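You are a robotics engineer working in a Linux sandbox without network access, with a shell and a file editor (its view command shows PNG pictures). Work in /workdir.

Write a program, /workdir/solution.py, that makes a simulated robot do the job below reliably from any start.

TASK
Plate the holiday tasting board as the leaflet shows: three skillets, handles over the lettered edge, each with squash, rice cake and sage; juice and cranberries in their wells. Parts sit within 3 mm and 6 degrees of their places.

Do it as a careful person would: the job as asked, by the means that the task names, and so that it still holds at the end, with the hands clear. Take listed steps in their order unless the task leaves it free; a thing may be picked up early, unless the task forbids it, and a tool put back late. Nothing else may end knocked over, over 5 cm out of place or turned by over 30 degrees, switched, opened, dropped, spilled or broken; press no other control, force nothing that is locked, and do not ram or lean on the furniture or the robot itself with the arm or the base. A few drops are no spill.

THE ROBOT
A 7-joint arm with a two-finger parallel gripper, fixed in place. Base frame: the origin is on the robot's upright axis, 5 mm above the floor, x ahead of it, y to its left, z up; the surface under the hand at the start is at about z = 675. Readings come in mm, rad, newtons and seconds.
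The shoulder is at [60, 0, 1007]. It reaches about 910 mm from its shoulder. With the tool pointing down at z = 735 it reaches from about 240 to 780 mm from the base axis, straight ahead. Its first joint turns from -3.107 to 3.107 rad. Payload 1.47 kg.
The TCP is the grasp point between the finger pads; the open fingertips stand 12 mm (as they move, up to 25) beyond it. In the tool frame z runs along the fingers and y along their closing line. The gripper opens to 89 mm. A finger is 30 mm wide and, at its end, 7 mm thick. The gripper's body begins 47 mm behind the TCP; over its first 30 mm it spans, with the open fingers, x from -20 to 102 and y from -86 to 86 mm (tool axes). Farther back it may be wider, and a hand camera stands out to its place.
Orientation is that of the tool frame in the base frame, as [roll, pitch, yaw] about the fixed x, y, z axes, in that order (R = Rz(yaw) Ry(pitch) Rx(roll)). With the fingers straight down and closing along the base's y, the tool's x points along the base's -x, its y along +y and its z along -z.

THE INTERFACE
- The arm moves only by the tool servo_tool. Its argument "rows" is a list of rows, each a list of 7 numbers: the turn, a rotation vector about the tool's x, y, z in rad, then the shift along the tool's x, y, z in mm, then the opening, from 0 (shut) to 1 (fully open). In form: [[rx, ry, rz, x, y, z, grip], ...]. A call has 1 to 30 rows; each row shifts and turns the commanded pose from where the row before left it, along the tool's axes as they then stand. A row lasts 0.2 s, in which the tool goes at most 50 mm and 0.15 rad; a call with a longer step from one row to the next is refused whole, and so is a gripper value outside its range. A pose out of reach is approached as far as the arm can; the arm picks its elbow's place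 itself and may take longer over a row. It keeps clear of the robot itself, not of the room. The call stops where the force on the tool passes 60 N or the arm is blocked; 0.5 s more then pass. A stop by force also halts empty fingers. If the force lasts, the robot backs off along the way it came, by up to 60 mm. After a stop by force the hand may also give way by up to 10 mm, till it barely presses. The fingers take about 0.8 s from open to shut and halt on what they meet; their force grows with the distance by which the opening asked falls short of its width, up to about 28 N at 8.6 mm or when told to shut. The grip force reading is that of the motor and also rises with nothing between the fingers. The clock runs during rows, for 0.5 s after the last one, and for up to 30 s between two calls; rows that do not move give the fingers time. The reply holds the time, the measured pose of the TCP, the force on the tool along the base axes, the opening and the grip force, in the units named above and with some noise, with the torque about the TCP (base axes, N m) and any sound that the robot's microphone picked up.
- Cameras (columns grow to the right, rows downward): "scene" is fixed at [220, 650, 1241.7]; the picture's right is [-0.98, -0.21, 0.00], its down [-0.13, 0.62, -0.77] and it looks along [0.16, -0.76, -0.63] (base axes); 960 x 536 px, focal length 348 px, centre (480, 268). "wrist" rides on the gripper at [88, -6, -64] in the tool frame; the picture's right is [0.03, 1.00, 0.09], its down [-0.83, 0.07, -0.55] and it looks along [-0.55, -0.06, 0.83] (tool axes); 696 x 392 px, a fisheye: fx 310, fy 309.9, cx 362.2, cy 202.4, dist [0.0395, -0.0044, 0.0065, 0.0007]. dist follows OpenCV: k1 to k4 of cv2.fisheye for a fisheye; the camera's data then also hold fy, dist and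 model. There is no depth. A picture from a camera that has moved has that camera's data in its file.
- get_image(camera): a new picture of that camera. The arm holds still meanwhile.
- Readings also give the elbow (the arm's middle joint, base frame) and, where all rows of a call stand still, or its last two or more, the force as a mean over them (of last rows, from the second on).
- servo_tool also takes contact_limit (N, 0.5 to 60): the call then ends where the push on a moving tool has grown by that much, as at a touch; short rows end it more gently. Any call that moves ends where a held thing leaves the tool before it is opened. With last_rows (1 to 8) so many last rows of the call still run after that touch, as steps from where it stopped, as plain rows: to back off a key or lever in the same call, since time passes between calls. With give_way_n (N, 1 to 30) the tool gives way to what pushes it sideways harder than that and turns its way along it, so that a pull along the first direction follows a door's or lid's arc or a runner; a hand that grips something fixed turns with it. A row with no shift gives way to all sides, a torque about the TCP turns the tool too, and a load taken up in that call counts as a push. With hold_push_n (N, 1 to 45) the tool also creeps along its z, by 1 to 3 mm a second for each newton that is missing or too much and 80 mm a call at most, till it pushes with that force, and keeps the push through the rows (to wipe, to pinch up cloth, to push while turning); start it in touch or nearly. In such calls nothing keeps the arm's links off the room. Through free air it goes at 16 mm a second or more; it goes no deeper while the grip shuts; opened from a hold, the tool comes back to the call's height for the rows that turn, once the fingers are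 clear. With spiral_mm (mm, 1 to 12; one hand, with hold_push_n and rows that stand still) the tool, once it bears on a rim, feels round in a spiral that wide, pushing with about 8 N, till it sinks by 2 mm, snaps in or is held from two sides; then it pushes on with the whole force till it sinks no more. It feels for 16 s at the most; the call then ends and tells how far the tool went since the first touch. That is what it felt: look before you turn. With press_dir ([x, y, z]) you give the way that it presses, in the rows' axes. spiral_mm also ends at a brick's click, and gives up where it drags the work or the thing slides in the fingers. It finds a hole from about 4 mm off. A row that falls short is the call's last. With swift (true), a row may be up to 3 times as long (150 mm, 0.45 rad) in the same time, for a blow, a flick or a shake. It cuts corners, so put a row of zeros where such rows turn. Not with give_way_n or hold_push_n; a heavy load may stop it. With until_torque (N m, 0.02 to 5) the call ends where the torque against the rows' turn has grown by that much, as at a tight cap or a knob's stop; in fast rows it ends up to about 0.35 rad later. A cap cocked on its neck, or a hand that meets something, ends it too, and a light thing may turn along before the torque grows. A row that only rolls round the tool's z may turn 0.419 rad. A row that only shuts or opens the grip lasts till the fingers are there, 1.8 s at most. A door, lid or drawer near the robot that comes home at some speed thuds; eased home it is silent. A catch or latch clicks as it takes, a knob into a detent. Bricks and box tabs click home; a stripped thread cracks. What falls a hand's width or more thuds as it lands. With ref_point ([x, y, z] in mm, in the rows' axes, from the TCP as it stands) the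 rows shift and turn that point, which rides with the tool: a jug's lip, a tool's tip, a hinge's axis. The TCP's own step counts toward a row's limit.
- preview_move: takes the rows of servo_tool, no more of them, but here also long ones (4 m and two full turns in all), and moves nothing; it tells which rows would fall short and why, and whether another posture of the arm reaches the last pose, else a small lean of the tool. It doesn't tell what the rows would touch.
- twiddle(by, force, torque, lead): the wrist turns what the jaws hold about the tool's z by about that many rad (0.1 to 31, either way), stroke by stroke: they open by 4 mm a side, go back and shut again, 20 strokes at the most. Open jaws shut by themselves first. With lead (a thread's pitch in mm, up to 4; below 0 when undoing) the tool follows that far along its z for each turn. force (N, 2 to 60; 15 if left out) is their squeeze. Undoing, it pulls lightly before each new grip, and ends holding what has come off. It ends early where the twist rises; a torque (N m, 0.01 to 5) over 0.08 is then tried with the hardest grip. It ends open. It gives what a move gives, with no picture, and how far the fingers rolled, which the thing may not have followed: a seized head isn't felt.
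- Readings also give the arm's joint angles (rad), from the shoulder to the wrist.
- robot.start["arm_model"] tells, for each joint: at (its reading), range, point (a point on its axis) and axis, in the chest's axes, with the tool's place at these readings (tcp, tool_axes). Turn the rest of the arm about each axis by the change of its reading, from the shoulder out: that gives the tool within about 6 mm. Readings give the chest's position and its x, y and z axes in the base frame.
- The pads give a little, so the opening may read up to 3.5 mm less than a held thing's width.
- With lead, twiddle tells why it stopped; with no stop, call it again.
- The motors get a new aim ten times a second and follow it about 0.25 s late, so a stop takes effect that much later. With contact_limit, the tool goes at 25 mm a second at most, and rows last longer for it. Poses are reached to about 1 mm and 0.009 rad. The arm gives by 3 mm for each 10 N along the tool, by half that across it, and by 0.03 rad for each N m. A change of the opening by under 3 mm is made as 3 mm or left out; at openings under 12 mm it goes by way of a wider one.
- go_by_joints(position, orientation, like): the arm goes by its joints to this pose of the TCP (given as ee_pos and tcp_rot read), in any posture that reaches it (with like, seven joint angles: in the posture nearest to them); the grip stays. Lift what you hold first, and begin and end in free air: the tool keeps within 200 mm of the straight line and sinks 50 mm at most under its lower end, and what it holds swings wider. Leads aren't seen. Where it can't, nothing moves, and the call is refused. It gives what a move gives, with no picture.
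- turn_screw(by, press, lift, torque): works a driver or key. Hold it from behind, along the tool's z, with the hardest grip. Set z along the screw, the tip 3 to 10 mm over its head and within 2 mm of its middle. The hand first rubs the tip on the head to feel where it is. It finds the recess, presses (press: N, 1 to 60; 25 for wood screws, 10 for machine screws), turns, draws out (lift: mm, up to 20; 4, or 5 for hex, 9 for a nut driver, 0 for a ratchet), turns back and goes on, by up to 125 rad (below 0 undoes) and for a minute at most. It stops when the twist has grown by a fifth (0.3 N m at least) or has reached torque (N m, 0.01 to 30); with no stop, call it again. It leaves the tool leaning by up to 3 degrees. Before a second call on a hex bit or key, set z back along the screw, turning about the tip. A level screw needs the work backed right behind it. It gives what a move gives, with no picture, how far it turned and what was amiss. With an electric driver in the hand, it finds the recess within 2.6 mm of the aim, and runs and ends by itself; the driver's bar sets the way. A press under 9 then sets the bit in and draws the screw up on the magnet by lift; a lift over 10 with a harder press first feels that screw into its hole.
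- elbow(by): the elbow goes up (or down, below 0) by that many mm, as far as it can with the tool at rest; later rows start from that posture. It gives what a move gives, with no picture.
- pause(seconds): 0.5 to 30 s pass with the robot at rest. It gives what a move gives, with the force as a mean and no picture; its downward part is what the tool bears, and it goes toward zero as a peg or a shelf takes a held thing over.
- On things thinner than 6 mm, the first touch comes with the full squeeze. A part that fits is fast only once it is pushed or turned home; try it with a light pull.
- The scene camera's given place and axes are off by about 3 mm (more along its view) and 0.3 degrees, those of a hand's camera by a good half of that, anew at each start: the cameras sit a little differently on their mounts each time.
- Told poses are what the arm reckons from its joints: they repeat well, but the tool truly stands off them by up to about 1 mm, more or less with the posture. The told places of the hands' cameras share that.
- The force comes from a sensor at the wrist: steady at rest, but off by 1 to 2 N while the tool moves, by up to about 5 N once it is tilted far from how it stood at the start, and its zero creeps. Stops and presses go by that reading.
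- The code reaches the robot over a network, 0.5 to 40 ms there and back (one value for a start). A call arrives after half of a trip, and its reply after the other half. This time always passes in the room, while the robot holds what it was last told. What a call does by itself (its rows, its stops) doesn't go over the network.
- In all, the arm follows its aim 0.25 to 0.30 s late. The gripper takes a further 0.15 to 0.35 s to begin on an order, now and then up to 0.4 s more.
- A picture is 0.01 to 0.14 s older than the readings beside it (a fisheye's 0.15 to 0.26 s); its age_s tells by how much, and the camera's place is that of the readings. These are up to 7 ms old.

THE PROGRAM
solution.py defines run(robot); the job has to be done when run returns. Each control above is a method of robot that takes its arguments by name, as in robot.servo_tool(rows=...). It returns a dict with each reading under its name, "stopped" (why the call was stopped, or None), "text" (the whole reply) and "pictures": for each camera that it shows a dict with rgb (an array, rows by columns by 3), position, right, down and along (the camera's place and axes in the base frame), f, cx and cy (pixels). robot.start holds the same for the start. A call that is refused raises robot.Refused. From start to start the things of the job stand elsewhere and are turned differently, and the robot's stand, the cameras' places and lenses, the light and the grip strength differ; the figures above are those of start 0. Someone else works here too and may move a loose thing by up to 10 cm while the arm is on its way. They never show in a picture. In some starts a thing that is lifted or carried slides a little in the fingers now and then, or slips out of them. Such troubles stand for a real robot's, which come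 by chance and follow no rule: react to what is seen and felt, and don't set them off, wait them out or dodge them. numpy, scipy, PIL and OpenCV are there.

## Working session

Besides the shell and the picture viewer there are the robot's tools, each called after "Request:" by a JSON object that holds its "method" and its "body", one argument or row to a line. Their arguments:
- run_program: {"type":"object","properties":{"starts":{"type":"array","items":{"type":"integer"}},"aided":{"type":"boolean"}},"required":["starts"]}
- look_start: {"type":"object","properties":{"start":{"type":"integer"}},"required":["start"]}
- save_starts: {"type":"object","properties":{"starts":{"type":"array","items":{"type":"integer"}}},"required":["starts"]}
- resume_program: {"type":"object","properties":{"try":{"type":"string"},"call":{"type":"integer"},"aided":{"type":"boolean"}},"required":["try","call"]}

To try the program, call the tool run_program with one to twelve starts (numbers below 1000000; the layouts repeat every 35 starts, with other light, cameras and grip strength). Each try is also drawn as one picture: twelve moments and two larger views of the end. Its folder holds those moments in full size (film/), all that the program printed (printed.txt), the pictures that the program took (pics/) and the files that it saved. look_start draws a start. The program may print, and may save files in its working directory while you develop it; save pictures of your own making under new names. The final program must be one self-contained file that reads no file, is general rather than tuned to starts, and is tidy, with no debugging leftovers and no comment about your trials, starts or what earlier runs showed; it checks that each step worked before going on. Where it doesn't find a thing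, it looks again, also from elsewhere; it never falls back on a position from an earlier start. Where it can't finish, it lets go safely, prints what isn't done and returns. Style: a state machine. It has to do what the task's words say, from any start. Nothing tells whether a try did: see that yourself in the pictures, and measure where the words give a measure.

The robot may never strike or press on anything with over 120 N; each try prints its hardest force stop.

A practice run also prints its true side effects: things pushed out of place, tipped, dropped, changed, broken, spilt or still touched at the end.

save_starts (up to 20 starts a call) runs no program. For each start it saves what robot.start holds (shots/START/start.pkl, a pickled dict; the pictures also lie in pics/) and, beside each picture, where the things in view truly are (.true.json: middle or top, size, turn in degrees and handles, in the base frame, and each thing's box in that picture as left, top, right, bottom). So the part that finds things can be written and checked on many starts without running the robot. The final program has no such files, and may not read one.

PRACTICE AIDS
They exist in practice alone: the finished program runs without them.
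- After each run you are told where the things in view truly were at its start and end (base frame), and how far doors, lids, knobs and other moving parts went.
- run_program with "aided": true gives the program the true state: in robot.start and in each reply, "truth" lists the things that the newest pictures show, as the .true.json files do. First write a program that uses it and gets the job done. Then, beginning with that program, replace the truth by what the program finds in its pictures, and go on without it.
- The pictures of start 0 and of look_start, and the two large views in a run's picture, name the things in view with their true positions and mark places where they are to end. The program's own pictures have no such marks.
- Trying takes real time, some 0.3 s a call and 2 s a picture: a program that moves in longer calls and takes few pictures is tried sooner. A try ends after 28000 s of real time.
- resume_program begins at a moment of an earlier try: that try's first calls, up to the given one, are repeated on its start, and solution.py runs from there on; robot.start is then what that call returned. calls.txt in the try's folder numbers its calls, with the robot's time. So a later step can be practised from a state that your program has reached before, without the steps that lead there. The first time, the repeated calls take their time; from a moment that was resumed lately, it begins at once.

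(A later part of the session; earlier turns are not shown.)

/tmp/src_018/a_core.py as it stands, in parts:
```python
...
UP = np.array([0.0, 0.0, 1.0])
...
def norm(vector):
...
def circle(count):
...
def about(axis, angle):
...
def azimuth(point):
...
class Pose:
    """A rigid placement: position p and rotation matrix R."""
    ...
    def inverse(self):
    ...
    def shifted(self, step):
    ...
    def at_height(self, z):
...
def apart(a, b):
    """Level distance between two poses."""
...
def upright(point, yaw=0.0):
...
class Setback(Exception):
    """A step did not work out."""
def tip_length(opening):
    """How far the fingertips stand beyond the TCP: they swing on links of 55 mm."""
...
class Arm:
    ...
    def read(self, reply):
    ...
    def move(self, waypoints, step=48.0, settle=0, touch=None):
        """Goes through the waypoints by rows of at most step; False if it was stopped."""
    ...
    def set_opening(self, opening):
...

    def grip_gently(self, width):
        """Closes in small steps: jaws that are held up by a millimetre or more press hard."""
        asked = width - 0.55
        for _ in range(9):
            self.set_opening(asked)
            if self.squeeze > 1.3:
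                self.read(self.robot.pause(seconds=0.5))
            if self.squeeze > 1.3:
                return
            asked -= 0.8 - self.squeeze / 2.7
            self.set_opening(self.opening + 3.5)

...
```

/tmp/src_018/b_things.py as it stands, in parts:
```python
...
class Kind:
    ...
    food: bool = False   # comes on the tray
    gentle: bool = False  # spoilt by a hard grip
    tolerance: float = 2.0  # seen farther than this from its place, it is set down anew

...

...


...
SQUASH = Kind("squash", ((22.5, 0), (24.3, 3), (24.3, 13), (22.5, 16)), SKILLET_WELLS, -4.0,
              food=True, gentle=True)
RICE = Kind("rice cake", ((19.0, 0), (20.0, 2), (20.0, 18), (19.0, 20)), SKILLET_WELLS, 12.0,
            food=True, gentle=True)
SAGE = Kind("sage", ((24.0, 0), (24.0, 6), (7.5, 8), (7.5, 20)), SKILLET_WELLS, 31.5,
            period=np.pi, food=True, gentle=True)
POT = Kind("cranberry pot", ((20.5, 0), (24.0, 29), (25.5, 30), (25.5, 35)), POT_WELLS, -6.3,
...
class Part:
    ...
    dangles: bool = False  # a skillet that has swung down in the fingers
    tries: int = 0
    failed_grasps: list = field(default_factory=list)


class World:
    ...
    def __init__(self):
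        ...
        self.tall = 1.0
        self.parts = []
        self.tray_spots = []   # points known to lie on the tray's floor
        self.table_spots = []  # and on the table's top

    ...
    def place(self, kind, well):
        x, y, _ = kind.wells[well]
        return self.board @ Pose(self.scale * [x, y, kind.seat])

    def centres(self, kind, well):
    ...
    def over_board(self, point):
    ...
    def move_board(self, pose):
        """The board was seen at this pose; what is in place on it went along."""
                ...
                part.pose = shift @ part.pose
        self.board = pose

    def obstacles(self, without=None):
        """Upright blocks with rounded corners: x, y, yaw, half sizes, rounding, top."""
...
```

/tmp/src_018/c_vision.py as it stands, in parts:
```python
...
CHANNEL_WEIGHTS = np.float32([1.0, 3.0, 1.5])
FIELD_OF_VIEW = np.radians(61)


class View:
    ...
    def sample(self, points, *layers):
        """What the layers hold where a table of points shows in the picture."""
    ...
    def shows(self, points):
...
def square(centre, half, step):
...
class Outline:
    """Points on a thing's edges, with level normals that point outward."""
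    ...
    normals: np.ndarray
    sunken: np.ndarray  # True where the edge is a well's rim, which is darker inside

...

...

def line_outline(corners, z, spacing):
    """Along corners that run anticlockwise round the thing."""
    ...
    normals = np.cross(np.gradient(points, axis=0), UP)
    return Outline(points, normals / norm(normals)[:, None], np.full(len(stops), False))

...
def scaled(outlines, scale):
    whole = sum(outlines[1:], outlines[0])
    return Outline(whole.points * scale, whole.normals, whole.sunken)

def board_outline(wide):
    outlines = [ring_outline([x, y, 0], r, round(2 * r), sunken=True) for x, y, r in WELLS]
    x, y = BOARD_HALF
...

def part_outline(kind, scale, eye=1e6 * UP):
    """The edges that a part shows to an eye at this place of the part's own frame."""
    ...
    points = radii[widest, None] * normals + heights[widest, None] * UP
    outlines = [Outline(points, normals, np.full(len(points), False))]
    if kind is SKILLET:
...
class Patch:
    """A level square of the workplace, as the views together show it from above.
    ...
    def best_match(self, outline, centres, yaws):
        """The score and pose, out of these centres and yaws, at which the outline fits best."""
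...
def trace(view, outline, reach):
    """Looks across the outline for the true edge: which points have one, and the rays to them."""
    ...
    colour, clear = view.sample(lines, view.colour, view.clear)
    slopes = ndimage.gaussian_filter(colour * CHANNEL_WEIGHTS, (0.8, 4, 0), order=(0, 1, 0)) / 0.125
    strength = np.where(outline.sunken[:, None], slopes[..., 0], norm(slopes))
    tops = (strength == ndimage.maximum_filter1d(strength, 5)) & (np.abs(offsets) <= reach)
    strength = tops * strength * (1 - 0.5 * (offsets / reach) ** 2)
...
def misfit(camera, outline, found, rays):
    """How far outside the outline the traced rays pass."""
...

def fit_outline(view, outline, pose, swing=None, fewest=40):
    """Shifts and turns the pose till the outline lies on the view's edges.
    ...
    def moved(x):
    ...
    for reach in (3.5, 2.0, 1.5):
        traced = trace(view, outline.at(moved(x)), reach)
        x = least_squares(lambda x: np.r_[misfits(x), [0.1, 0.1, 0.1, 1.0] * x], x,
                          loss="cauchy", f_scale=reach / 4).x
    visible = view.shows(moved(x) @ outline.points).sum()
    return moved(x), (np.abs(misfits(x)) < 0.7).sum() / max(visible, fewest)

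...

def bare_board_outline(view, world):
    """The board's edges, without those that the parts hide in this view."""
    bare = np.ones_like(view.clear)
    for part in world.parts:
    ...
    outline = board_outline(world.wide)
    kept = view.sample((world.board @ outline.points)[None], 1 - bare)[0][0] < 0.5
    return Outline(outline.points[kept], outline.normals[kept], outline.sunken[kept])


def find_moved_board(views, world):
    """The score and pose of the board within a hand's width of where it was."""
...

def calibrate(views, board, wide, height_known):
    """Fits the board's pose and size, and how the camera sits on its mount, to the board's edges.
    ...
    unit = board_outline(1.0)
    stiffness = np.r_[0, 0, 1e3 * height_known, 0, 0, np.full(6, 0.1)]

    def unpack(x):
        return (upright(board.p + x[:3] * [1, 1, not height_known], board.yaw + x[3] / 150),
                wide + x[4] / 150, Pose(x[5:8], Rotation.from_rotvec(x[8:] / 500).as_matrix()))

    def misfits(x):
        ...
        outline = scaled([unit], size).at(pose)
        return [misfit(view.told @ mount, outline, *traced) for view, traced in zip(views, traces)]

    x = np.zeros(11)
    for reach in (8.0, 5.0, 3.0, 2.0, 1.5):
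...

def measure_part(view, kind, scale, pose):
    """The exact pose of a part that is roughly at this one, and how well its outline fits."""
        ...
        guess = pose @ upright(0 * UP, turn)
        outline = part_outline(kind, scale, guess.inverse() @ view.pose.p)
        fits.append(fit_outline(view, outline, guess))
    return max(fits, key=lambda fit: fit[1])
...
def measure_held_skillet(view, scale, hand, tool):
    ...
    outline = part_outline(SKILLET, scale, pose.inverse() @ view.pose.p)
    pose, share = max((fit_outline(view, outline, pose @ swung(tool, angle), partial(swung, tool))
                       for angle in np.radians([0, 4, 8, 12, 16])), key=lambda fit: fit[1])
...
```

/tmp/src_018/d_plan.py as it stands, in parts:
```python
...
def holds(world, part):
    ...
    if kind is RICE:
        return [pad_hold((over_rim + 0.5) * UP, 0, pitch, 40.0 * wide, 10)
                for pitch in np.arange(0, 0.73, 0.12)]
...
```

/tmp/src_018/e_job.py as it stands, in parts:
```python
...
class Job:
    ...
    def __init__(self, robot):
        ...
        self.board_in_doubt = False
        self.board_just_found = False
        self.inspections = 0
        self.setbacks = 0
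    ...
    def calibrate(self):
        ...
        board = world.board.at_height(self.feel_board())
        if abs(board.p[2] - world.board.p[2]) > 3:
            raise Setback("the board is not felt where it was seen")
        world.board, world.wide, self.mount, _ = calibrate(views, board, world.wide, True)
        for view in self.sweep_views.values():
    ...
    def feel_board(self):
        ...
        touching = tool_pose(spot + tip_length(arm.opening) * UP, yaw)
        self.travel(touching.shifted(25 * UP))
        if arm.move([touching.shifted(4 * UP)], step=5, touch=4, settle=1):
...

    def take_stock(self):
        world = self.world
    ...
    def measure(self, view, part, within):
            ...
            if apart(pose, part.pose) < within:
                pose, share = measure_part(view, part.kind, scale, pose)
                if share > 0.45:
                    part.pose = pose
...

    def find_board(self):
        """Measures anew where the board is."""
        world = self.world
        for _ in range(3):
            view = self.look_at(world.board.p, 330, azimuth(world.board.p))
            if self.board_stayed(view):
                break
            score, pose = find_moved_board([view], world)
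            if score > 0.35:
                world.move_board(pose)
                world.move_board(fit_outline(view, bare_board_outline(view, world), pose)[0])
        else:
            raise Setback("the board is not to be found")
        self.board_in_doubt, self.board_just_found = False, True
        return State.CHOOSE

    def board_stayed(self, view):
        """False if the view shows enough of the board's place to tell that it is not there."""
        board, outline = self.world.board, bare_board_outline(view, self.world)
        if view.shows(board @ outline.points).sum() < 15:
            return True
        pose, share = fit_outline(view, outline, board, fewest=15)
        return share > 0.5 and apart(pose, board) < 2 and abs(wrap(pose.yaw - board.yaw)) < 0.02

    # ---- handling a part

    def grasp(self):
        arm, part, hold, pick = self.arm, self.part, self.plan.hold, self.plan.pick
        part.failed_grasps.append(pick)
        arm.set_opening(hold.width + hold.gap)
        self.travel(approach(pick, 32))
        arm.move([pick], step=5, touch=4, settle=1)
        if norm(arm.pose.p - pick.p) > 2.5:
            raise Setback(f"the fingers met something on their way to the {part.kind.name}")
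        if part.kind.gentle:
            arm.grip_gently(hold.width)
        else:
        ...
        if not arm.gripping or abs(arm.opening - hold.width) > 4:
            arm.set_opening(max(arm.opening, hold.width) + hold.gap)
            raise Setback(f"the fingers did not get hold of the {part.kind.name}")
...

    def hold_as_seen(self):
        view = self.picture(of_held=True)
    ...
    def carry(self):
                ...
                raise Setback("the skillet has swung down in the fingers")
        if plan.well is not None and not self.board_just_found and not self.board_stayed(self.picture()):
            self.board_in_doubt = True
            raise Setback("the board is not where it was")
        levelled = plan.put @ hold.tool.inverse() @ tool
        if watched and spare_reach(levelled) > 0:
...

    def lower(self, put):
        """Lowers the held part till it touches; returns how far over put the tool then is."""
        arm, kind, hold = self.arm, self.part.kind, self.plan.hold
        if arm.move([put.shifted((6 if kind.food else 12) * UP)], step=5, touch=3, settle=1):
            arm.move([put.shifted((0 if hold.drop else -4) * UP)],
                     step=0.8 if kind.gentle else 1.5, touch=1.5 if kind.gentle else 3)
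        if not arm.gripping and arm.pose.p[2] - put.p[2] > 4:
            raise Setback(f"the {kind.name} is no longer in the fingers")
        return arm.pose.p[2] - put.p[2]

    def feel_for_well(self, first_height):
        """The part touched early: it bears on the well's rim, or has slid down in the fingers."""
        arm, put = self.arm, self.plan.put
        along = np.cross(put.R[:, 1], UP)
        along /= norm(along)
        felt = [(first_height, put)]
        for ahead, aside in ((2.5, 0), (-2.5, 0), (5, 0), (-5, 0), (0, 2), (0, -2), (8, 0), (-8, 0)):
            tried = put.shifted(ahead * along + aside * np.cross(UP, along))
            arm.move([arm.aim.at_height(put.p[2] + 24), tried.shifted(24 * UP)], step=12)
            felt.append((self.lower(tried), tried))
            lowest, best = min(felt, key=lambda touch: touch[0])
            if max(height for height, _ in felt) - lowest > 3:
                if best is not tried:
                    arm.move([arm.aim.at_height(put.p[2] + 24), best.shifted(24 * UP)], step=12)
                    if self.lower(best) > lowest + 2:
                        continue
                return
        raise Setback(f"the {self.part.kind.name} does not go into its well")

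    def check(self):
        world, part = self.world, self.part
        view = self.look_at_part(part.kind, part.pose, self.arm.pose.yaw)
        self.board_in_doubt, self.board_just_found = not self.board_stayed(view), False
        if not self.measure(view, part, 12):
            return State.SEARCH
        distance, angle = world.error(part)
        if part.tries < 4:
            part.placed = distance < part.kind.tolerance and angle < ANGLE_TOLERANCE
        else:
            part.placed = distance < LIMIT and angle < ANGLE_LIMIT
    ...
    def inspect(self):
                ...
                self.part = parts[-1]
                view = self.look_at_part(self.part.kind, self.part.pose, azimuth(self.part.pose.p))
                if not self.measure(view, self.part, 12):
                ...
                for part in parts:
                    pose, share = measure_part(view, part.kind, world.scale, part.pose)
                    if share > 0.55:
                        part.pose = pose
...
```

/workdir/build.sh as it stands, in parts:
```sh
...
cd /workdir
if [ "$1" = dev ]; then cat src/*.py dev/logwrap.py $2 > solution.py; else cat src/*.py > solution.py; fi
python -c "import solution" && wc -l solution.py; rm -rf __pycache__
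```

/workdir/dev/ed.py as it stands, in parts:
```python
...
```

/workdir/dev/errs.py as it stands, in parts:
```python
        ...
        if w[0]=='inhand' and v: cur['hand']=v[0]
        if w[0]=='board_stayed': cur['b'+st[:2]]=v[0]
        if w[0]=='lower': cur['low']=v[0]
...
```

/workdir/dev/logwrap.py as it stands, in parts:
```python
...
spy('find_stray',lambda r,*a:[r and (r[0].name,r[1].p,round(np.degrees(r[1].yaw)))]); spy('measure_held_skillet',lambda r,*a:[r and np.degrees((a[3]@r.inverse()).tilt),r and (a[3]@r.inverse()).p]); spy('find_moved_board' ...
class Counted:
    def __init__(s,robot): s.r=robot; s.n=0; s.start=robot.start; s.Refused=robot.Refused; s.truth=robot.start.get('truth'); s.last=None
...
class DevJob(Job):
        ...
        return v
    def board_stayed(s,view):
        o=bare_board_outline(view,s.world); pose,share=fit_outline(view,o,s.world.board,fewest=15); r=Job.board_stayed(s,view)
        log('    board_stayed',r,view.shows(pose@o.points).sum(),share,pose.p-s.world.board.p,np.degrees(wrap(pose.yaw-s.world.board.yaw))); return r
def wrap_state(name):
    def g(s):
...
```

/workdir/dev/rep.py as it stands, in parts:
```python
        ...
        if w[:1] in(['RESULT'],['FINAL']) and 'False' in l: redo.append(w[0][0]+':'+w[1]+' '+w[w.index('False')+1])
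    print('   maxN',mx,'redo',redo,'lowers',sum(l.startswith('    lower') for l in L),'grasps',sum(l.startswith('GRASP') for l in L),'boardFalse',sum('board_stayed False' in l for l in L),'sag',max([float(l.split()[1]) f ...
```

View /tmp/s1.png

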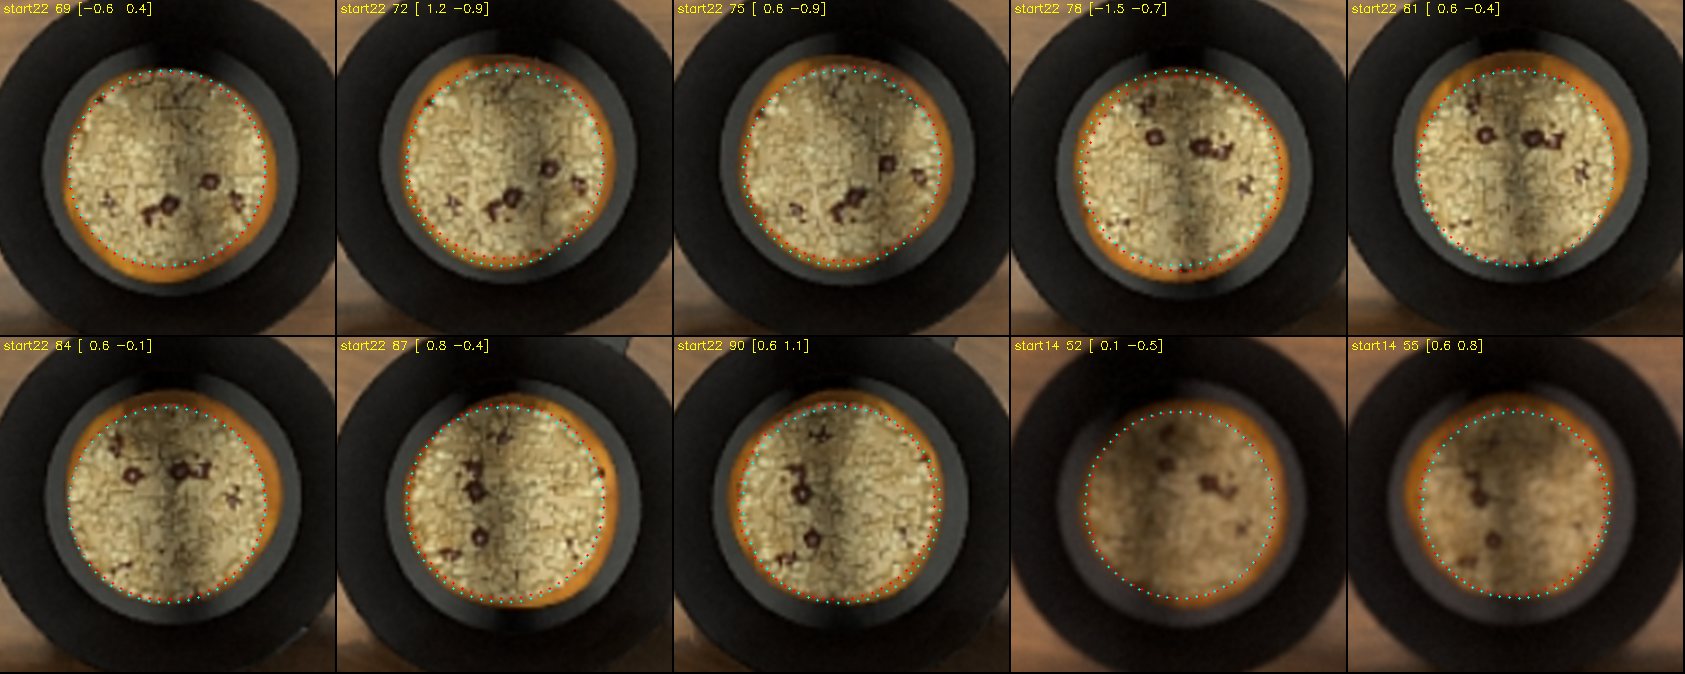

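View /tmp/s.png

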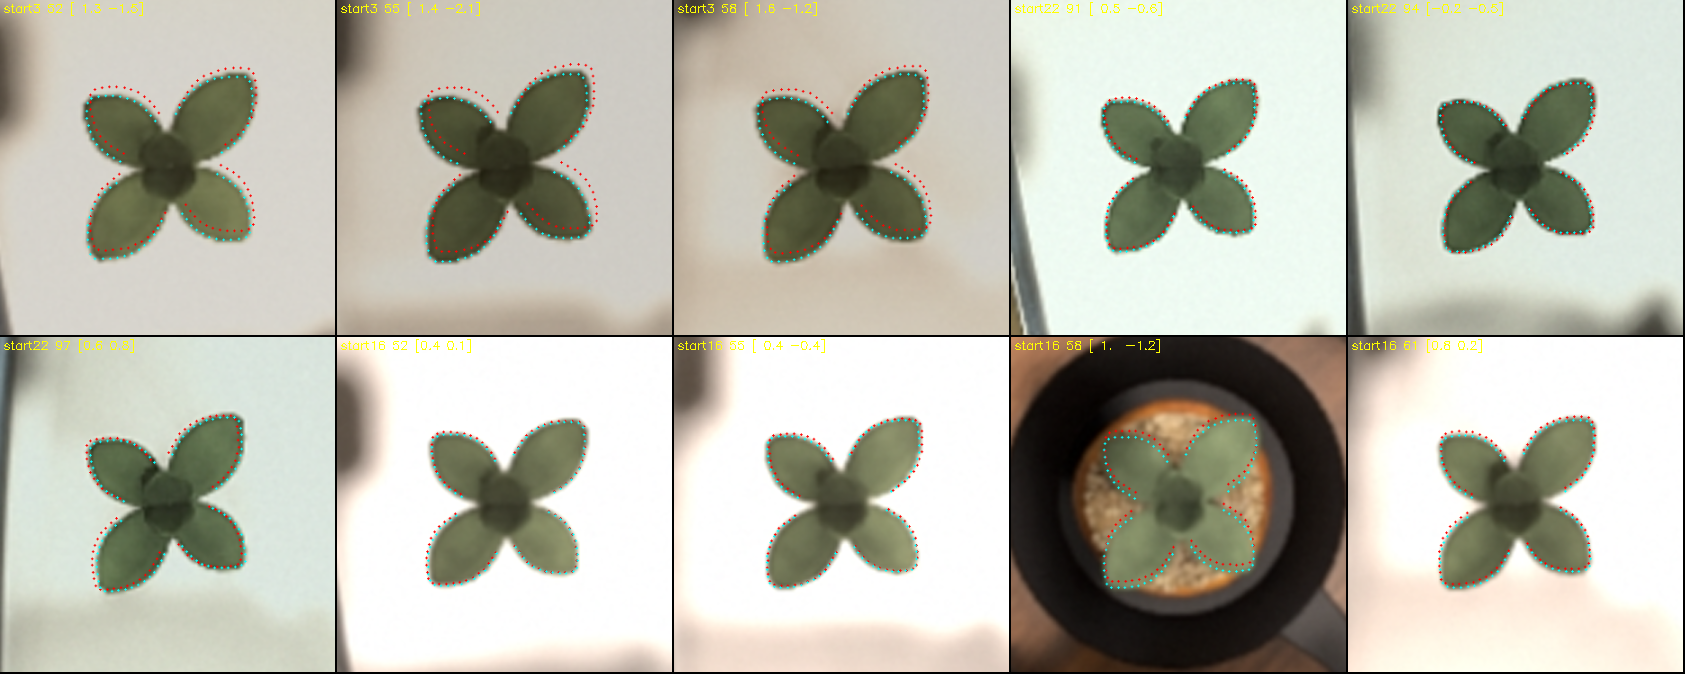

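```bash
cd /workdir/dev; cat > t5.py <<'EOF'
from lib import *
import collections
E=collections.defaultdict(list); SH=collections.defaultdict(list)
for run in sys.argv[1:]:
    S=load(run)
    for i,s in enumerate(S):
        if s['tag'] in('check','look') and s['kind'] in('squash','rice cake','sage'):
            W,v=state(s); part=W.parts[s['part']]; k=part.kind
            q=min([truepose(k,t,W.wide) for t in s['truth'] if NAMES[k] in t['name']],key=lambda q:apart(q,part.pose))
            F=[f for f in find_parts([v],k,W.scale,part.pose.p,70,1.0) if apart(f[1],part.pose)<25]
            if not F: print('miss',run,i); continue
            p,share=MEAS(v,k,W,F[0][1]) if 0 else (measure_part(v,k,W.scale,F[0][1],**({'stacked':W.over_board(q.p)} if 'stacked' in measure_part.__code__.co_varnames else {})))
            E[k.name,W.over_board(q.p)].append((q.p-p.p)[:2]); SH[k.name,W.over_board(q.p)].append(share)
for k,e in sorted(E.items()): e=norm(np.array(e)); print(k,len(e),'rms %.2f max %.2f'%(np.sqrt((e**2).mean()),e.max()),'share %.2f %.2f'%(min(SH[k]),np.median(SH[k])))
EOF
R="018_start22 018_start14 018_start16 018_start3 017_start3 017_start16"; python t5.py $R
python - <<'EOF'
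from ed import edit
edit('src/c_vision.py',
('''FIELD_OF_VIEW = np.radians(61)
''','''ANY_CHANGE, LIGHTER, LESS_BLUE = np.array([[0, 0, 0], [1, 0, 0], [-1, 1 / 3, 2 / 3]])
FIELD_OF_VIEW = np.radians(61)
'''),
(('    sunken: np.ndarray','def line_outline'),'''    changes: np.ndarray  # how the colour changes on the way out

    def __add__(self, other):
        return Outline(np.vstack([self.points, other.points]), np.vstack([self.normals, other.normals]),
                       np.vstack([self.changes, other.changes]))

    def at(self, pose):
        return Outline(pose @ self.points, self.normals @ pose.R.T, self.changes)


def ring_outline(centre, radius, count=60, change=ANY_CHANGE):
    return Outline(centre + radius * circle(count), circle(count), np.tile(change, (count, 1)))


'''),
('np.full(len(stops), False))','np.zeros_like(points))'),
('whole.normals, whole.sunken)','whole.normals, whole.changes)'),
('round(2 * r), sunken=True)','round(2 * r), LIGHTER)'),
('def part_outline(kind, scale, eye=1e6 * UP):','def part_outline(kind, scale, eye=1e6 * UP, change=ANY_CHANGE):'),
('np.full(len(points), False))]','np.tile(change, (len(points), 1)))]'),
('''    slopes = ndimage.gaussian_filter(colour * CHANNEL_WEIGHTS, (0.8, 4, 0), order=(0, 1, 0)) / 0.125
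    strength = np.where(outline.sunken[:, None], slopes[..., 0], norm(slopes))
''','''    slopes = ndimage.gaussian_filter(colour, (0.8, 4, 0), order=(0, 1, 0)) / 0.125
    strength = np.where(outline.changes.any(axis=1, keepdims=True),
                        (slopes * outline.changes[:, None]).sum(axis=2), norm(slopes * CHANNEL_WEIGHTS))
'''),
('outline.sunken[kept])','outline.changes[kept])'),
('def fit_outline(view, outline, pose, swing=None, fewest=40):','def fit_outline(view, outline, pose, uneven=0.0, swing=None, fewest=40):'),
('''        traced = trace(view, outline.at(moved(x)), reach)
        x = least_squares(lambda x: np.r_[misfits(x), [0.1, 0.1, 0.1, 1.0] * x], x,
                          loss="cauchy", f_scale=reach / 4).x
''','''        traced = trace(view, outline.at(moved(x)), max(reach, 1.5 + uneven))
        x = least_squares(lambda x: np.r_[misfits(x), [0.1, 0.1, 0.1, 1.0] * x], x,
                          loss="cauchy", f_scale=reach / 4 + 1.5 * uneven).x
'''),
('(np.abs(misfits(x)) < 0.7).sum()','(np.abs(misfits(x)) < 0.7 + 0.6 * uneven).sum()'),
('def measure_part(view, kind, scale, pose):','def measure_part(view, kind, scale, pose, stacked=False):'),
('''        outline = part_outline(kind, scale, guess.inverse() @ view.pose.p)
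        fits.append(fit_outline(view, outline, guess))''','''        outline = part_outline(kind, scale, guess.inverse() @ view.pose.p,
                               LESS_BLUE if stacked and kind is RICE else ANY_CHANGE)
        fits.append(fit_outline(view, outline, guess, uneven=1.0 * (kind in (SQUASH, RICE))))'''))
EOF
python t5.py $R
```

```text
('rice cake', False) 20 rms 1.10 max 2.08 share 0.97 1.00
('rice cake', True) 28 rms 1.08 max 1.72 share 0.67 0.80
('sage', False) 16 rms 1.37 max 2.52 share 1.00 1.00
('sage', True) 20 rms 0.93 max 1.62 share 0.88 0.94
('squash', False) 17 rms 0.82 max 1.27 share 0.73 0.88
('squash', True) 16 rms 0.65 max 1.07 share 0.77 0.88
('rice cake', False) 20 rms 1.11 max 2.11 share 1.00 1.00
('rice cake', True) 28 rms 0.63 max 1.11 share 0.90 1.00
('sage', False) 16 rms 1.37 max 2.52 share 1.00 1.00
('sage', True) 20 rms 0.93 max 1.62 share 0.88 0.94
('squash', False) 17 rms 0.83 max 1.41 share 1.00 1.00
('squash', True) 16 rms 0.63 max 0.93 share 1.00 1.00
```

```bash
cd /workdir; python - <<'EOF'
import json
for s in range(25):
    T=json.load(open(f'shots/{s}/pics/000_scene.true.json'))['things']; b=T[0]['size']; print(s,b[0],round(b[1]-b[0]*180/320,1),end=' | ')
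EOF
echo; grep -h '   calibrate' runs/01[278]*/log.txt | cut -c1-120
```

```text
0 318.0 0.1 | 1 342.0 0.6 | 2 346.0 0.4 | 3 329.0 0.9 | 4 315.0 0.8 | 5 361.0 0.9 | 6 365.0 0.7 | 7 350.0 1.1 | 8 360.0 0.5 | 9 313.0 -0.1 | 10 331.0 0.8 | 11 316.0 0.2 | 12 345.0 -0.1 | 13 364.0 0.2 | 14 310.0 0.6 | 15 332.0 0.2 | 16 348.0 0.2 | 17 304.0 0.0 | 18 311.0 1.1 | 19 349.0 0.7 | 20 299.0 -0.2 | 21 324.0 0.8 | 22 335.0 0.6 | 23 314.0 0.4 | 24 359.0 1.1 | 
    calibrate 6 [ 581.2 -128.1  721.9] 174.63 346.57 [ 1.6  1.8 -0. ] [-1.4  3.9 -2.7] 0.27
    calibrate 6 [ 581.2 -128.1  723.2] 174.64 346.06 [ 1.7  2.1 -0.9] [-0.9  3.6 -2.8] 0.26
    calibrate 5 [487.9 -74.9 685.6] 9.52 331.17 [ 1.8  1.8 -0. ] [3.4 2.8 0.5] 0.37
    calibrate 5 [487.9 -74.9 686.7] 9.54 331.03 [ 1.7  2.2 -0.9] [3.8 3.  0.3] 0.37
    calibrate 7 [561.8  58.  797. ] -87.32 348.66 [ 2.1  2.5 -2.5] [ 3.9 -0.1 -1.1] 0.37
    calibrate 7 [561.8  58.  796.6] -87.32 348.79 [ 2.1  2.4 -2.3] [ 3.6 -0.2 -1. ] 0.37
    calibrate 5 [487.9 -74.9 684.8] 9.49 331.04 [1.8 1.8 0.9] [4.2 2.5 0.9] 0.38
    calibrate 5 [487.9 -74.9 686.5] 9.51 330.89 [ 1.8  2.5 -0.6] [4.9 2.8 0.6] 0.39
    calibrate 5 [448.8   5.5 680.3] -82.46 310.89 [ 1.5  1.  -1.7] [-0.3  1.8  0.4] 0.39
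    calibrate 5 [448.8   5.5 680.8] -82.45 310.81 [ 1.5  1.2 -2.1] [-0.1  1.8  0.3] 0.39
    calibrate 7 [561.9  58.  797. ] -87.32 348.38 [ 2.2  2.  -2.4] [ 2.5 -0.3 -1.1] 0.25
    calibrate 7 [561.9  58.  796.9] -87.32 348.43 [ 2.2  1.9 -2.3] [ 2.2 -0.3 -1.1] 0.37
    calibrate 5 [443.6 -48.7 762.9] 67.57 337.46 [ 2.5 -3.6  4.3] [-4.2 -2.5  2.1] 0.25
    calibrate 5 [443.4 -48.7 771.2] 67.63 335.67 [ 2.2 -1.9 -2.1] [-5.  -0.2  1.4] 0.25
    calibrate 5 [443.4 -48.7 769.6] 67.62 335.94 [ 2.2 -2.3 -0.8] [-4.9 -0.3  1.6] 0.25
    calibrate 5 [487.8 -75.  687. ] 9.54 330.53 [ 1.9  2.1 -0.9] [ 3.3  2.6 -0.3] 0.39
    calibrate 5 [487.8 -75.  686.5] 9.53 330.58 [ 1.9  1.8 -0.4] [ 3.1  2.5 -0.1] 0.39
```

```bash
cd /workdir; cat > dev/slides.py <<'EOF'
import sys,re,glob
for f in sorted(glob.glob('/workdir/runs/*/log.txt')):
    n=0;o=[]
    for l in open(f):
        w=l.split()
        if l.startswith('CARRY'): k=w[5]
        m=re.search(r'inhand \[([^\]]*)\]\s+(\S*) ?tilt (\d+)',l)
        if m:
            n+=1; v=[float(x) for x in m[1].split()]
            if k!='skillet' and (max(map(abs,v))>2.6 or int(m[3])>3): o.append((k,v,m[2],m[3]))
    if f.split('/')[-2]>=sys.argv[1]: print(f.split('/')[-2],n,o)
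EOF
python dev/slides.py 000; grep -h "inhand\|in hand\|slid" runs/01[01]*/printed.txt | head -5; tail -40 runs/011_start5/printed.txt | cut -c1-140 | head -24
```

```text
012_start2 8 [('juice', [0.8, -0.1, -3.5], '', '0')]
012_start3 12 [('squash', [0.5, -0.0, -2.8], '', '0')]
017_start16 19 [('sage', [1.0, -0.7, 2.8], '-1', '0')]
017_start3 18 [('rice', [-0.4, -0.8, -3.0], '', '0')]
018_start14 19 []
018_start16 17 [('rice', [-0.0, 0.5, 2.9], '', '0')]
018_start22 21 []
018_start3 16 []
skillet 0 r 376 cost 0.3 [-0.71  0.    0.  ] True [-0.1  0.1  0.5] w/s 17.4 0 16.6 
   SLID [ 1.  -0.3  8.9] 0 5 19.6 16.2 [ 552. -122.  821.]
| [-0.3  0.9  0.4] [0.2 0.6 0.9] [-0.5 -0.2 -0.7] [-0.4  0.1 -2.1] True => [-0.7 -0.2 -0.4] 0 0
skillet 1 r 461 cost 0.4 [-1.14  0.    0.  ] True [-1.1 -0.  -0.3] w/s 17.7 0 18.0 | [ 0.7 -0.6 -0.7] [ 0.8 -0.5  0.1] [ 0.4 -0.1  0.1] [ 0.
skillet 2 r 573 cost 0.4 [-1.08  0.    0.  ] True [-0.5  0.1  0.8] w/s 17.4 0 17.1 
   SLID [ 0.3 -0.7  3.6] 0 2 19.6 16.2 [575. 107. 826.]
| [-0.2  0.5  0.1] [-0.6  0.1 -0.1] [ 0.7 -0.5  0.9] [ 0.9  0.1 -0.6] True => [-0.4 -1.2 -0.4] 0 0
squash 0 r 529 cost 0.1 [-0.12  0.    0.  ] True [-0.1 -0.3 -0.1] w/s 48.3 2.3 2.4 | [ 0.1 -0.2 -0.4] [ 0.2 -0.1 -0.4] [ 0.3 -0.2 -0.1] [ 0.
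squash 1 r 574 cost 0.1 [-0.07  0.    0.  ] True [-0.5 -0.2  0. ] w/s 48.3 2.0 3.9 | [ 0.1 -0.5 -0.4] [ 0.6 -0.3 -0.7] [-0.4  0.5 -0. ] [-0.
squash 2 r 617 cost 0.0 [-0.03  0.    0.  ] True [0.5 0.2 0.3] w/s 47.9 2.1 3.7 | [0.2 0.4 0.1] [ 0.4  0.3 -0.5] [ 0.1 -0.3  1.1] [0.7 0.6 2
rice cake 0 r 594 cost 0.1 [-0.84  0.    0.  ] True [-0.6 -0.4  0.2] w/s 37.2 0.7 2.5 | [-0.8 -0.3  0.6] [-0.7 -0.6  0.7] [ 0.1  0.5 -0.3] [
rice cake 1 r 638 cost 0.1 [-0.29  0.    0.  ] True [ 0.6  0.3 -0.3] w/s 36.2 0.1 2.5 | [-0.6 -0.1  1. ] [0.1 0.  0.4] [0.1 0.  0.6] [ 0.5 -
rice cake 2 r 684 cost 0.6 [-0.19  0.12 -0.  ] True [-0.1 -0.2 -0.3] w/s 33.7 1.7 10.8    LIFT STOP stopped in row 2: the held thing left th

   SLID [ 114.1 -208.    63.9] 9 0 41.6 0.0 [660. 330. 802.]
rice cake 2 r 684 cost 0.6 [-0.19  0.12 -0.  ] True [ 0.7 -0.5  0.3] w/s 37.2 1.6 3.2 | [-0.3 -0.1  0.3] [ 0.1  0.  -0.2] [0.2 0.  0.1] [ 0.
sage 0 r 687 cost 1.2 [-1.28  0.    0.  ] True [-0.4  0.3  0.4] w/s 10.3 2.6 2.6 | [-0.9  0.  -1.5] [-1.  -0.2 -1.5] [0.4 0.2 0.6] [ 0.3 -0.
sage 1 r 724 cost 2.9 [-1.03  0.36  0.  ] True [0.3 0.5 0. ] w/s 10.3 2.1 9.0 | [ 0.4  0.2 -0.7] [ 0.9  0.6 -0.3] [ 0.1 -0.7 -0.2] [-0.8  0.
sage 2 r 770 cost 4.7 [-0.79  0.48 -0.  ] True [-0.7  0.   0.4] w/s 10.3 2.3 8.6 | [-0.3 -0.4 -0.1] [-0.4 -0.2  0.5] [-0.3 -0.3 -0.5] [ 0.6 
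juice bottle 0 r 256 cost 0.8 [0.03 0.   0.  ] True [-0.3  0.1  0.4] w/s 19.1 0 16.5 | [0.1 0.  0.5] [0.2 0.2 0.1] [-0.4 -0.5 -0.1] [ 0.1 -0
juice bottle 1 r 563 cost 0.1 [0.39 0.   0.  ] True [-0.6 -0.9 -0.5] w/s 19.1 0 19.8 | [-0.7  0.1 -1. ] [-0.4  0.  -0.8] [-0.2  0.1  0.2] [ 
juice bottle 2 r 632 cost 0.1 [0. 0. 0.] True [ 0.4 -0.2  0.3] w/s 19.1 0 16.4    LIFT STOP stopped in row 5: the held thing left the tool; 

   SLID [272.7 295.5  32.6] -7 0 12.8 0.1 [ 395. -535.  799.]
```

```bash
cd /workdir/dev; python - <<'EOF'
from ed import edit
edit('src/a_core.py',
(('    def grip_gently(self, width):','        for _ in range(9):'),'''    def grip(self, asked):
        """Closes to this opening, and on in small steps till the jaws bear on something."""
'''),
('''            if self.squeeze > 1.3:
                self.read(self.robot.pause(seconds=0.5))
            if self.squeeze > 1.3:
                return
            asked -= 0.8 - self.squeeze / 2.7
''','''            self.read(self.robot.pause(seconds=0.5))
            if self.squeeze > 1.3:
                return
            asked -= 0.7 - self.squeeze / 2.7
'''),('for _ in range(9):','for _ in range(6):'))
edit('src/b_things.py',
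('    gentle: bool = False  # spoilt by a hard grip\n','    pinch: float = 13.0  # how far under its width the jaws are asked to close\n'),
('''              food=True, gentle=True)
RICE''','''              food=True, pinch=1.1)
RICE'''),
('''            food=True, gentle=True)
SAGE''','''            food=True, pinch=4.2)
SAGE'''),
('period=np.pi, food=True, gentle=True)','period=np.pi, food=True, pinch=0.8)'),
('           gentle=True)','           pinch=0.55)'),
('''        self.parts = []
''','''        self.parts = []
        self.well_shifts = {}  # how far each well is seen off the board's pose, from close by
'''),
('''        return self.board @ Pose(self.scale * [x, y, kind.seat])
''','''        place = self.board @ Pose(self.scale * [x, y, kind.seat])
        return place.shifted(self.well_shifts.get(kind.wells[well], 0.0))
'''),
('''        self.board = pose

    def obstacles''','''        self.board, self.well_shifts = pose, {}

    def obstacles'''))
edit('src/c_vision.py',
('pose @ swung(tool, angle), partial(swung, tool))','pose @ swung(tool, angle), swing=partial(swung, tool))'),
(('def bare_board_outline(','    bare = np.ones_like'),'''def bare_board_outline(view, world, centre, radius):
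    """The board's edges round a point, without those that the parts hide in this view."""
'''),
('''    kept = view.sample((world.board @ outline.points)[None], 1 - bare)[0][0] < 0.5
''','''    points = world.board @ outline.points
    kept = (view.sample(points[None], 1 - bare)[0][0] < 0.5) & (norm(points - centre) < radius)
'''),
(('def find_moved_board(','def calibrate('),'''def board_shift(view, world, point, radius):
    """How far the board is seen off its pose at this point; None if it is seen not to be there."""
    outline = bare_board_outline(view, world, point, radius)
    if view.shows(world.board @ outline.points).sum() < 15:
        return 0 * UP
    frame = Pose(point, world.board.R)
    seen, share = fit_outline(view, outline.at(frame.inverse() @ world.board), frame, fewest=15)
    return seen.p - point if share > 0.5 and apart(seen, frame) < 3 else None


def find_moved_board(view, world):
    """The board's pose, if the view shows it within a hand's width of where it was."""
    patch = Patch([view], world.board.p, 360, 2.0)
    pose, outline = world.board, bare_board_outline(view, world, world.board.p, np.inf)
    for half, step, turns in ((132, 3.0, np.arange(-60, 61, 1.5)), (4, 1.0, np.arange(-2, 2.1, 0.5))):
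        score, pose = patch.best_match(outline, square(pose.p, half, step).reshape(-1, 3),
                                       pose.yaw + np.radians(turns))
    return fit_outline(view, outline, pose)[0] if score > 0.35 else None


'''),
('np.full(6, 0.1)]','np.full(6, 0.1), 1, 1]'),
('''        return [misfit(view.told @ mount, outline, *traced) for view, traced in zip(views, traces)]

    x = np.zeros(11)''','''        growth = np.where(unit.changes.any(axis=1), x[11], x[12])
        return [misfit(view.told @ mount, outline, found, rays) - growth[found]
                for view, (found, rays) in zip(views, traces)]

    x = np.zeros(13)'''),
('Rotation.from_rotvec(x[8:] / 500)','Rotation.from_rotvec(x[8:11] / 500)'))
edit('src/d_plan.py',('40.0 * wide, 10)','39.5 * wide, 10, slack=13)'))
edit('src/e_job.py',
('''        if abs(board.p[2] - world.board.p[2]) > 3:
            raise Setback("the board is not felt where it was seen")
''',''),
(('        self.travel(touching.shifted(25 * UP))','    def take_stock('),'''        self.travel(touching.shifted(30 * UP))
        for step, back in ((2.0, 4.0), (0.6, 150.0)):
            if arm.move([touching.shifted(-15 * UP)], step=step, touch=2):
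                raise Setback("the board is not felt where it was seen")
            height = arm.pose.p[2]
            arm.move([touching.at_height(height + back)], settle=1)
        return height - tip_length(arm.opening)

'''),
('pose, share = measure_part(view, part.kind, scale, pose)\n                if share > 0.45','pose, share = measure_part(view, part.kind, scale, pose, part.well is not None)\n                if share > 0.45'),
(('    def find_board(self):','    # ---- handling a part'),'''    def find_board(self):
        """Measures anew where the board is."""
        world = self.world
        for turn in (0, 1, -1, 0):
            view = self.look_at(world.board.p, 330, azimuth(world.board.p) + turn)
            if board_shift(view, world, world.board.p, np.inf) is not None:
                self.board_in_doubt, self.board_just_found = False, True
                return State.CHOOSE
            world.move_board(find_moved_board(view, world) or world.board)
        raise Setback("the board is not to be found")

    def look_at_well(self, part, yaw):
        """A view of a part at its well, brought into line with the board's edges round about."""
        world, well = self.world, part.kind.wells[part.well]
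        view = self.look_at_part(part.kind, part.pose, yaw)
        shift = board_shift(view, world, part.pose.p, 140)
        if shift is None:
            self.board_in_doubt = True
        else:
            world.well_shifts[well] = (world.well_shifts.get(well, 0.0) + shift) / 2
            view.pose = view.pose.shifted(world.well_shifts[well] - shift)
        return view

'''),
(('        part.failed_grasps.append(pick)\n','        if norm(arm.pose.p - pick.p) > 2.5'),'''        arm.set_opening(hold.width + hold.gap)
        self.travel(approach(pick, 32), settle=2)
        if not self.still_there(part):
            raise Setback(f"the {part.kind.name} is not under the fingers")
        part.failed_grasps.append(pick)
        arm.move([pick], step=5, touch=4, settle=1)
'''),
(('        if part.kind.gentle:\n','            arm.set_opening(max(arm.opening'),'''        miss = Pose((pick.inverse() @ arm.pose.p) * [1, 0, 1])
        hold.tool, self.plan.put = hold.tool @ miss, self.plan.put @ miss
        arm.grip(hold.width - part.kind.pinch)
        if not arm.gripping or abs(arm.opening - hold.width) > 6:
'''),
('''    def hold_as_seen(self):''','''    def still_there(self, part):
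        """A last look from close by; of two in a row that find nothing, the second does not count."""
        pose, share = measure_part(self.picture(), part.kind, self.world.scale, part.pose)
        part.missed = not part.missed and (share < 0.4 or apart(pose, part.pose) > 4)
        return not part.missed

    def hold_as_seen(self):'''),
('''        if plan.well is not None and not self.board_just_found and not self.board_stayed(self.picture()):
            self.board_in_doubt = True
            raise Setback("the board is not where it was")
''','''        if plan.well is not None and not self.board_just_found:
            self.board_in_doubt = board_shift(self.picture(), self.world, plan.put.p, np.inf) is None
            if self.board_in_doubt:
                raise Setback("the board is not where it was")
'''),
(('    def lower(self, put):','    def check(self):'),'''    def lower(self, put):
        """Lowers the held part till it touches; returns how far over put the tool then is."""
        arm, kind, hold = self.arm, self.part.kind, self.plan.hold
        step, touch = (0.8, 1.5) if kind.pinch < 5 else (1.5, 3.0)
        if arm.move([put.shifted(12 * UP)], step=5, touch=3, settle=1):
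            for attempt in range(4):
                if attempt:
                    arm.move([put.at_height(arm.pose.p[2] + 3)], settle=1)
                arm.move([put.shifted((0 if hold.drop else -4) * UP)], step=step, touch=touch)
                if apart(arm.pose, put) < 0.65:
                    break
        if not arm.gripping and arm.pose.p[2] - put.p[2] > 4:
            raise Setback(f"the {kind.name} is no longer in the fingers")
        return arm.pose.p[2] - put.p[2]

    def feel_for_well(self, first_height):
        """The part touched early: it bears on the well's rim, or has slid down in the fingers."""
        arm, put = self.arm, self.plan.put

        def feel(offset):
            arm.move([arm.aim.at_height(put.p[2] + 22), put.shifted(offset + 22 * UP)], step=12)
            return self.lower(put.shifted(offset))

        pattern = [*2.2 * circle(4), *upright(0 * UP, np.pi / 4) @ (3.5 * circle(4)), *5.5 * circle(8)]
        offsets, heights = [0 * UP], [first_height]
        while pattern and len(offsets) < 20:
            dips = np.maximum(max(heights) - np.array(heights) - 0.8, 0)
            deepest = dips @ offsets / max(dips.sum(), 1e-6)
            offsets.append(deepest if norm(deepest - offsets).min() > 0.6 else pattern.pop(0))
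            heights.append(feel(offsets[-1]))
            seated = max(3.0, max(heights) - 4.5)
            best = np.argmin(heights)
            if heights[best] < seated <= heights[-1]:
                heights[best] = feel(offsets[best])
            if heights[best] < seated:
                return
        raise Setback(f"the {self.part.kind.name} does not go into its well")

'''),
('''        view = self.look_at_part(part.kind, part.pose, self.arm.pose.yaw)
        self.board_in_doubt, self.board_just_found = not self.board_stayed(view), False
        if not self.measure(view, part, 12):''','''        self.board_just_found = False
        if not self.measure(self.look_at_well(part, self.arm.pose.yaw), part, 12):'''),
('view = self.look_at_part(self.part.kind, self.part.pose, azimuth(self.part.pose.p))','view = self.look_at_well(self.part, azimuth(self.part.pose.p))'),
('measure_part(view, part.kind, world.scale, part.pose)\n','measure_part(view, part.kind, world.scale, part.pose, stacked=True)\n'))
edit('src/b_things.py',('    tries: int = 0\n','    missed: bool = False   # it was not seen under the fingers\n    tries: int = 0\n'))
edit('dev/logwrap.py',(('    def board_stayed(s,view):','def wrap_state'),''),
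("class Counted:","""_fo=fit_outline
def fit_outline(*a,**k):
    global LASTFIT; LASTFIT=_fo(*a,**k); return LASTFIT
spy('board_shift',lambda r,*a:[r,LASTFIT[1]])
_mp=measure_part
def measure_part(v,k,s,p,*a,**kw):
    r=_mp(v,k,s,p,*a,**kw)
    if SHOTS and SHOTS[-1]['tag']=='grasp': log('    there',r[1],r[0].p-p.p)
    return r
class Counted:"""))
edit('dev/rep.py',("'board_stayed False'","'board_shift None'"))
edit('dev/errs.py',("if w[0]=='board_stayed'","if w[0]=='board_shift' and v"))
EOF
cd ..; grep -n "gentle\|board_stayed" src/*.py; ./build.sh dev
```

```text
1831 solution.py
```

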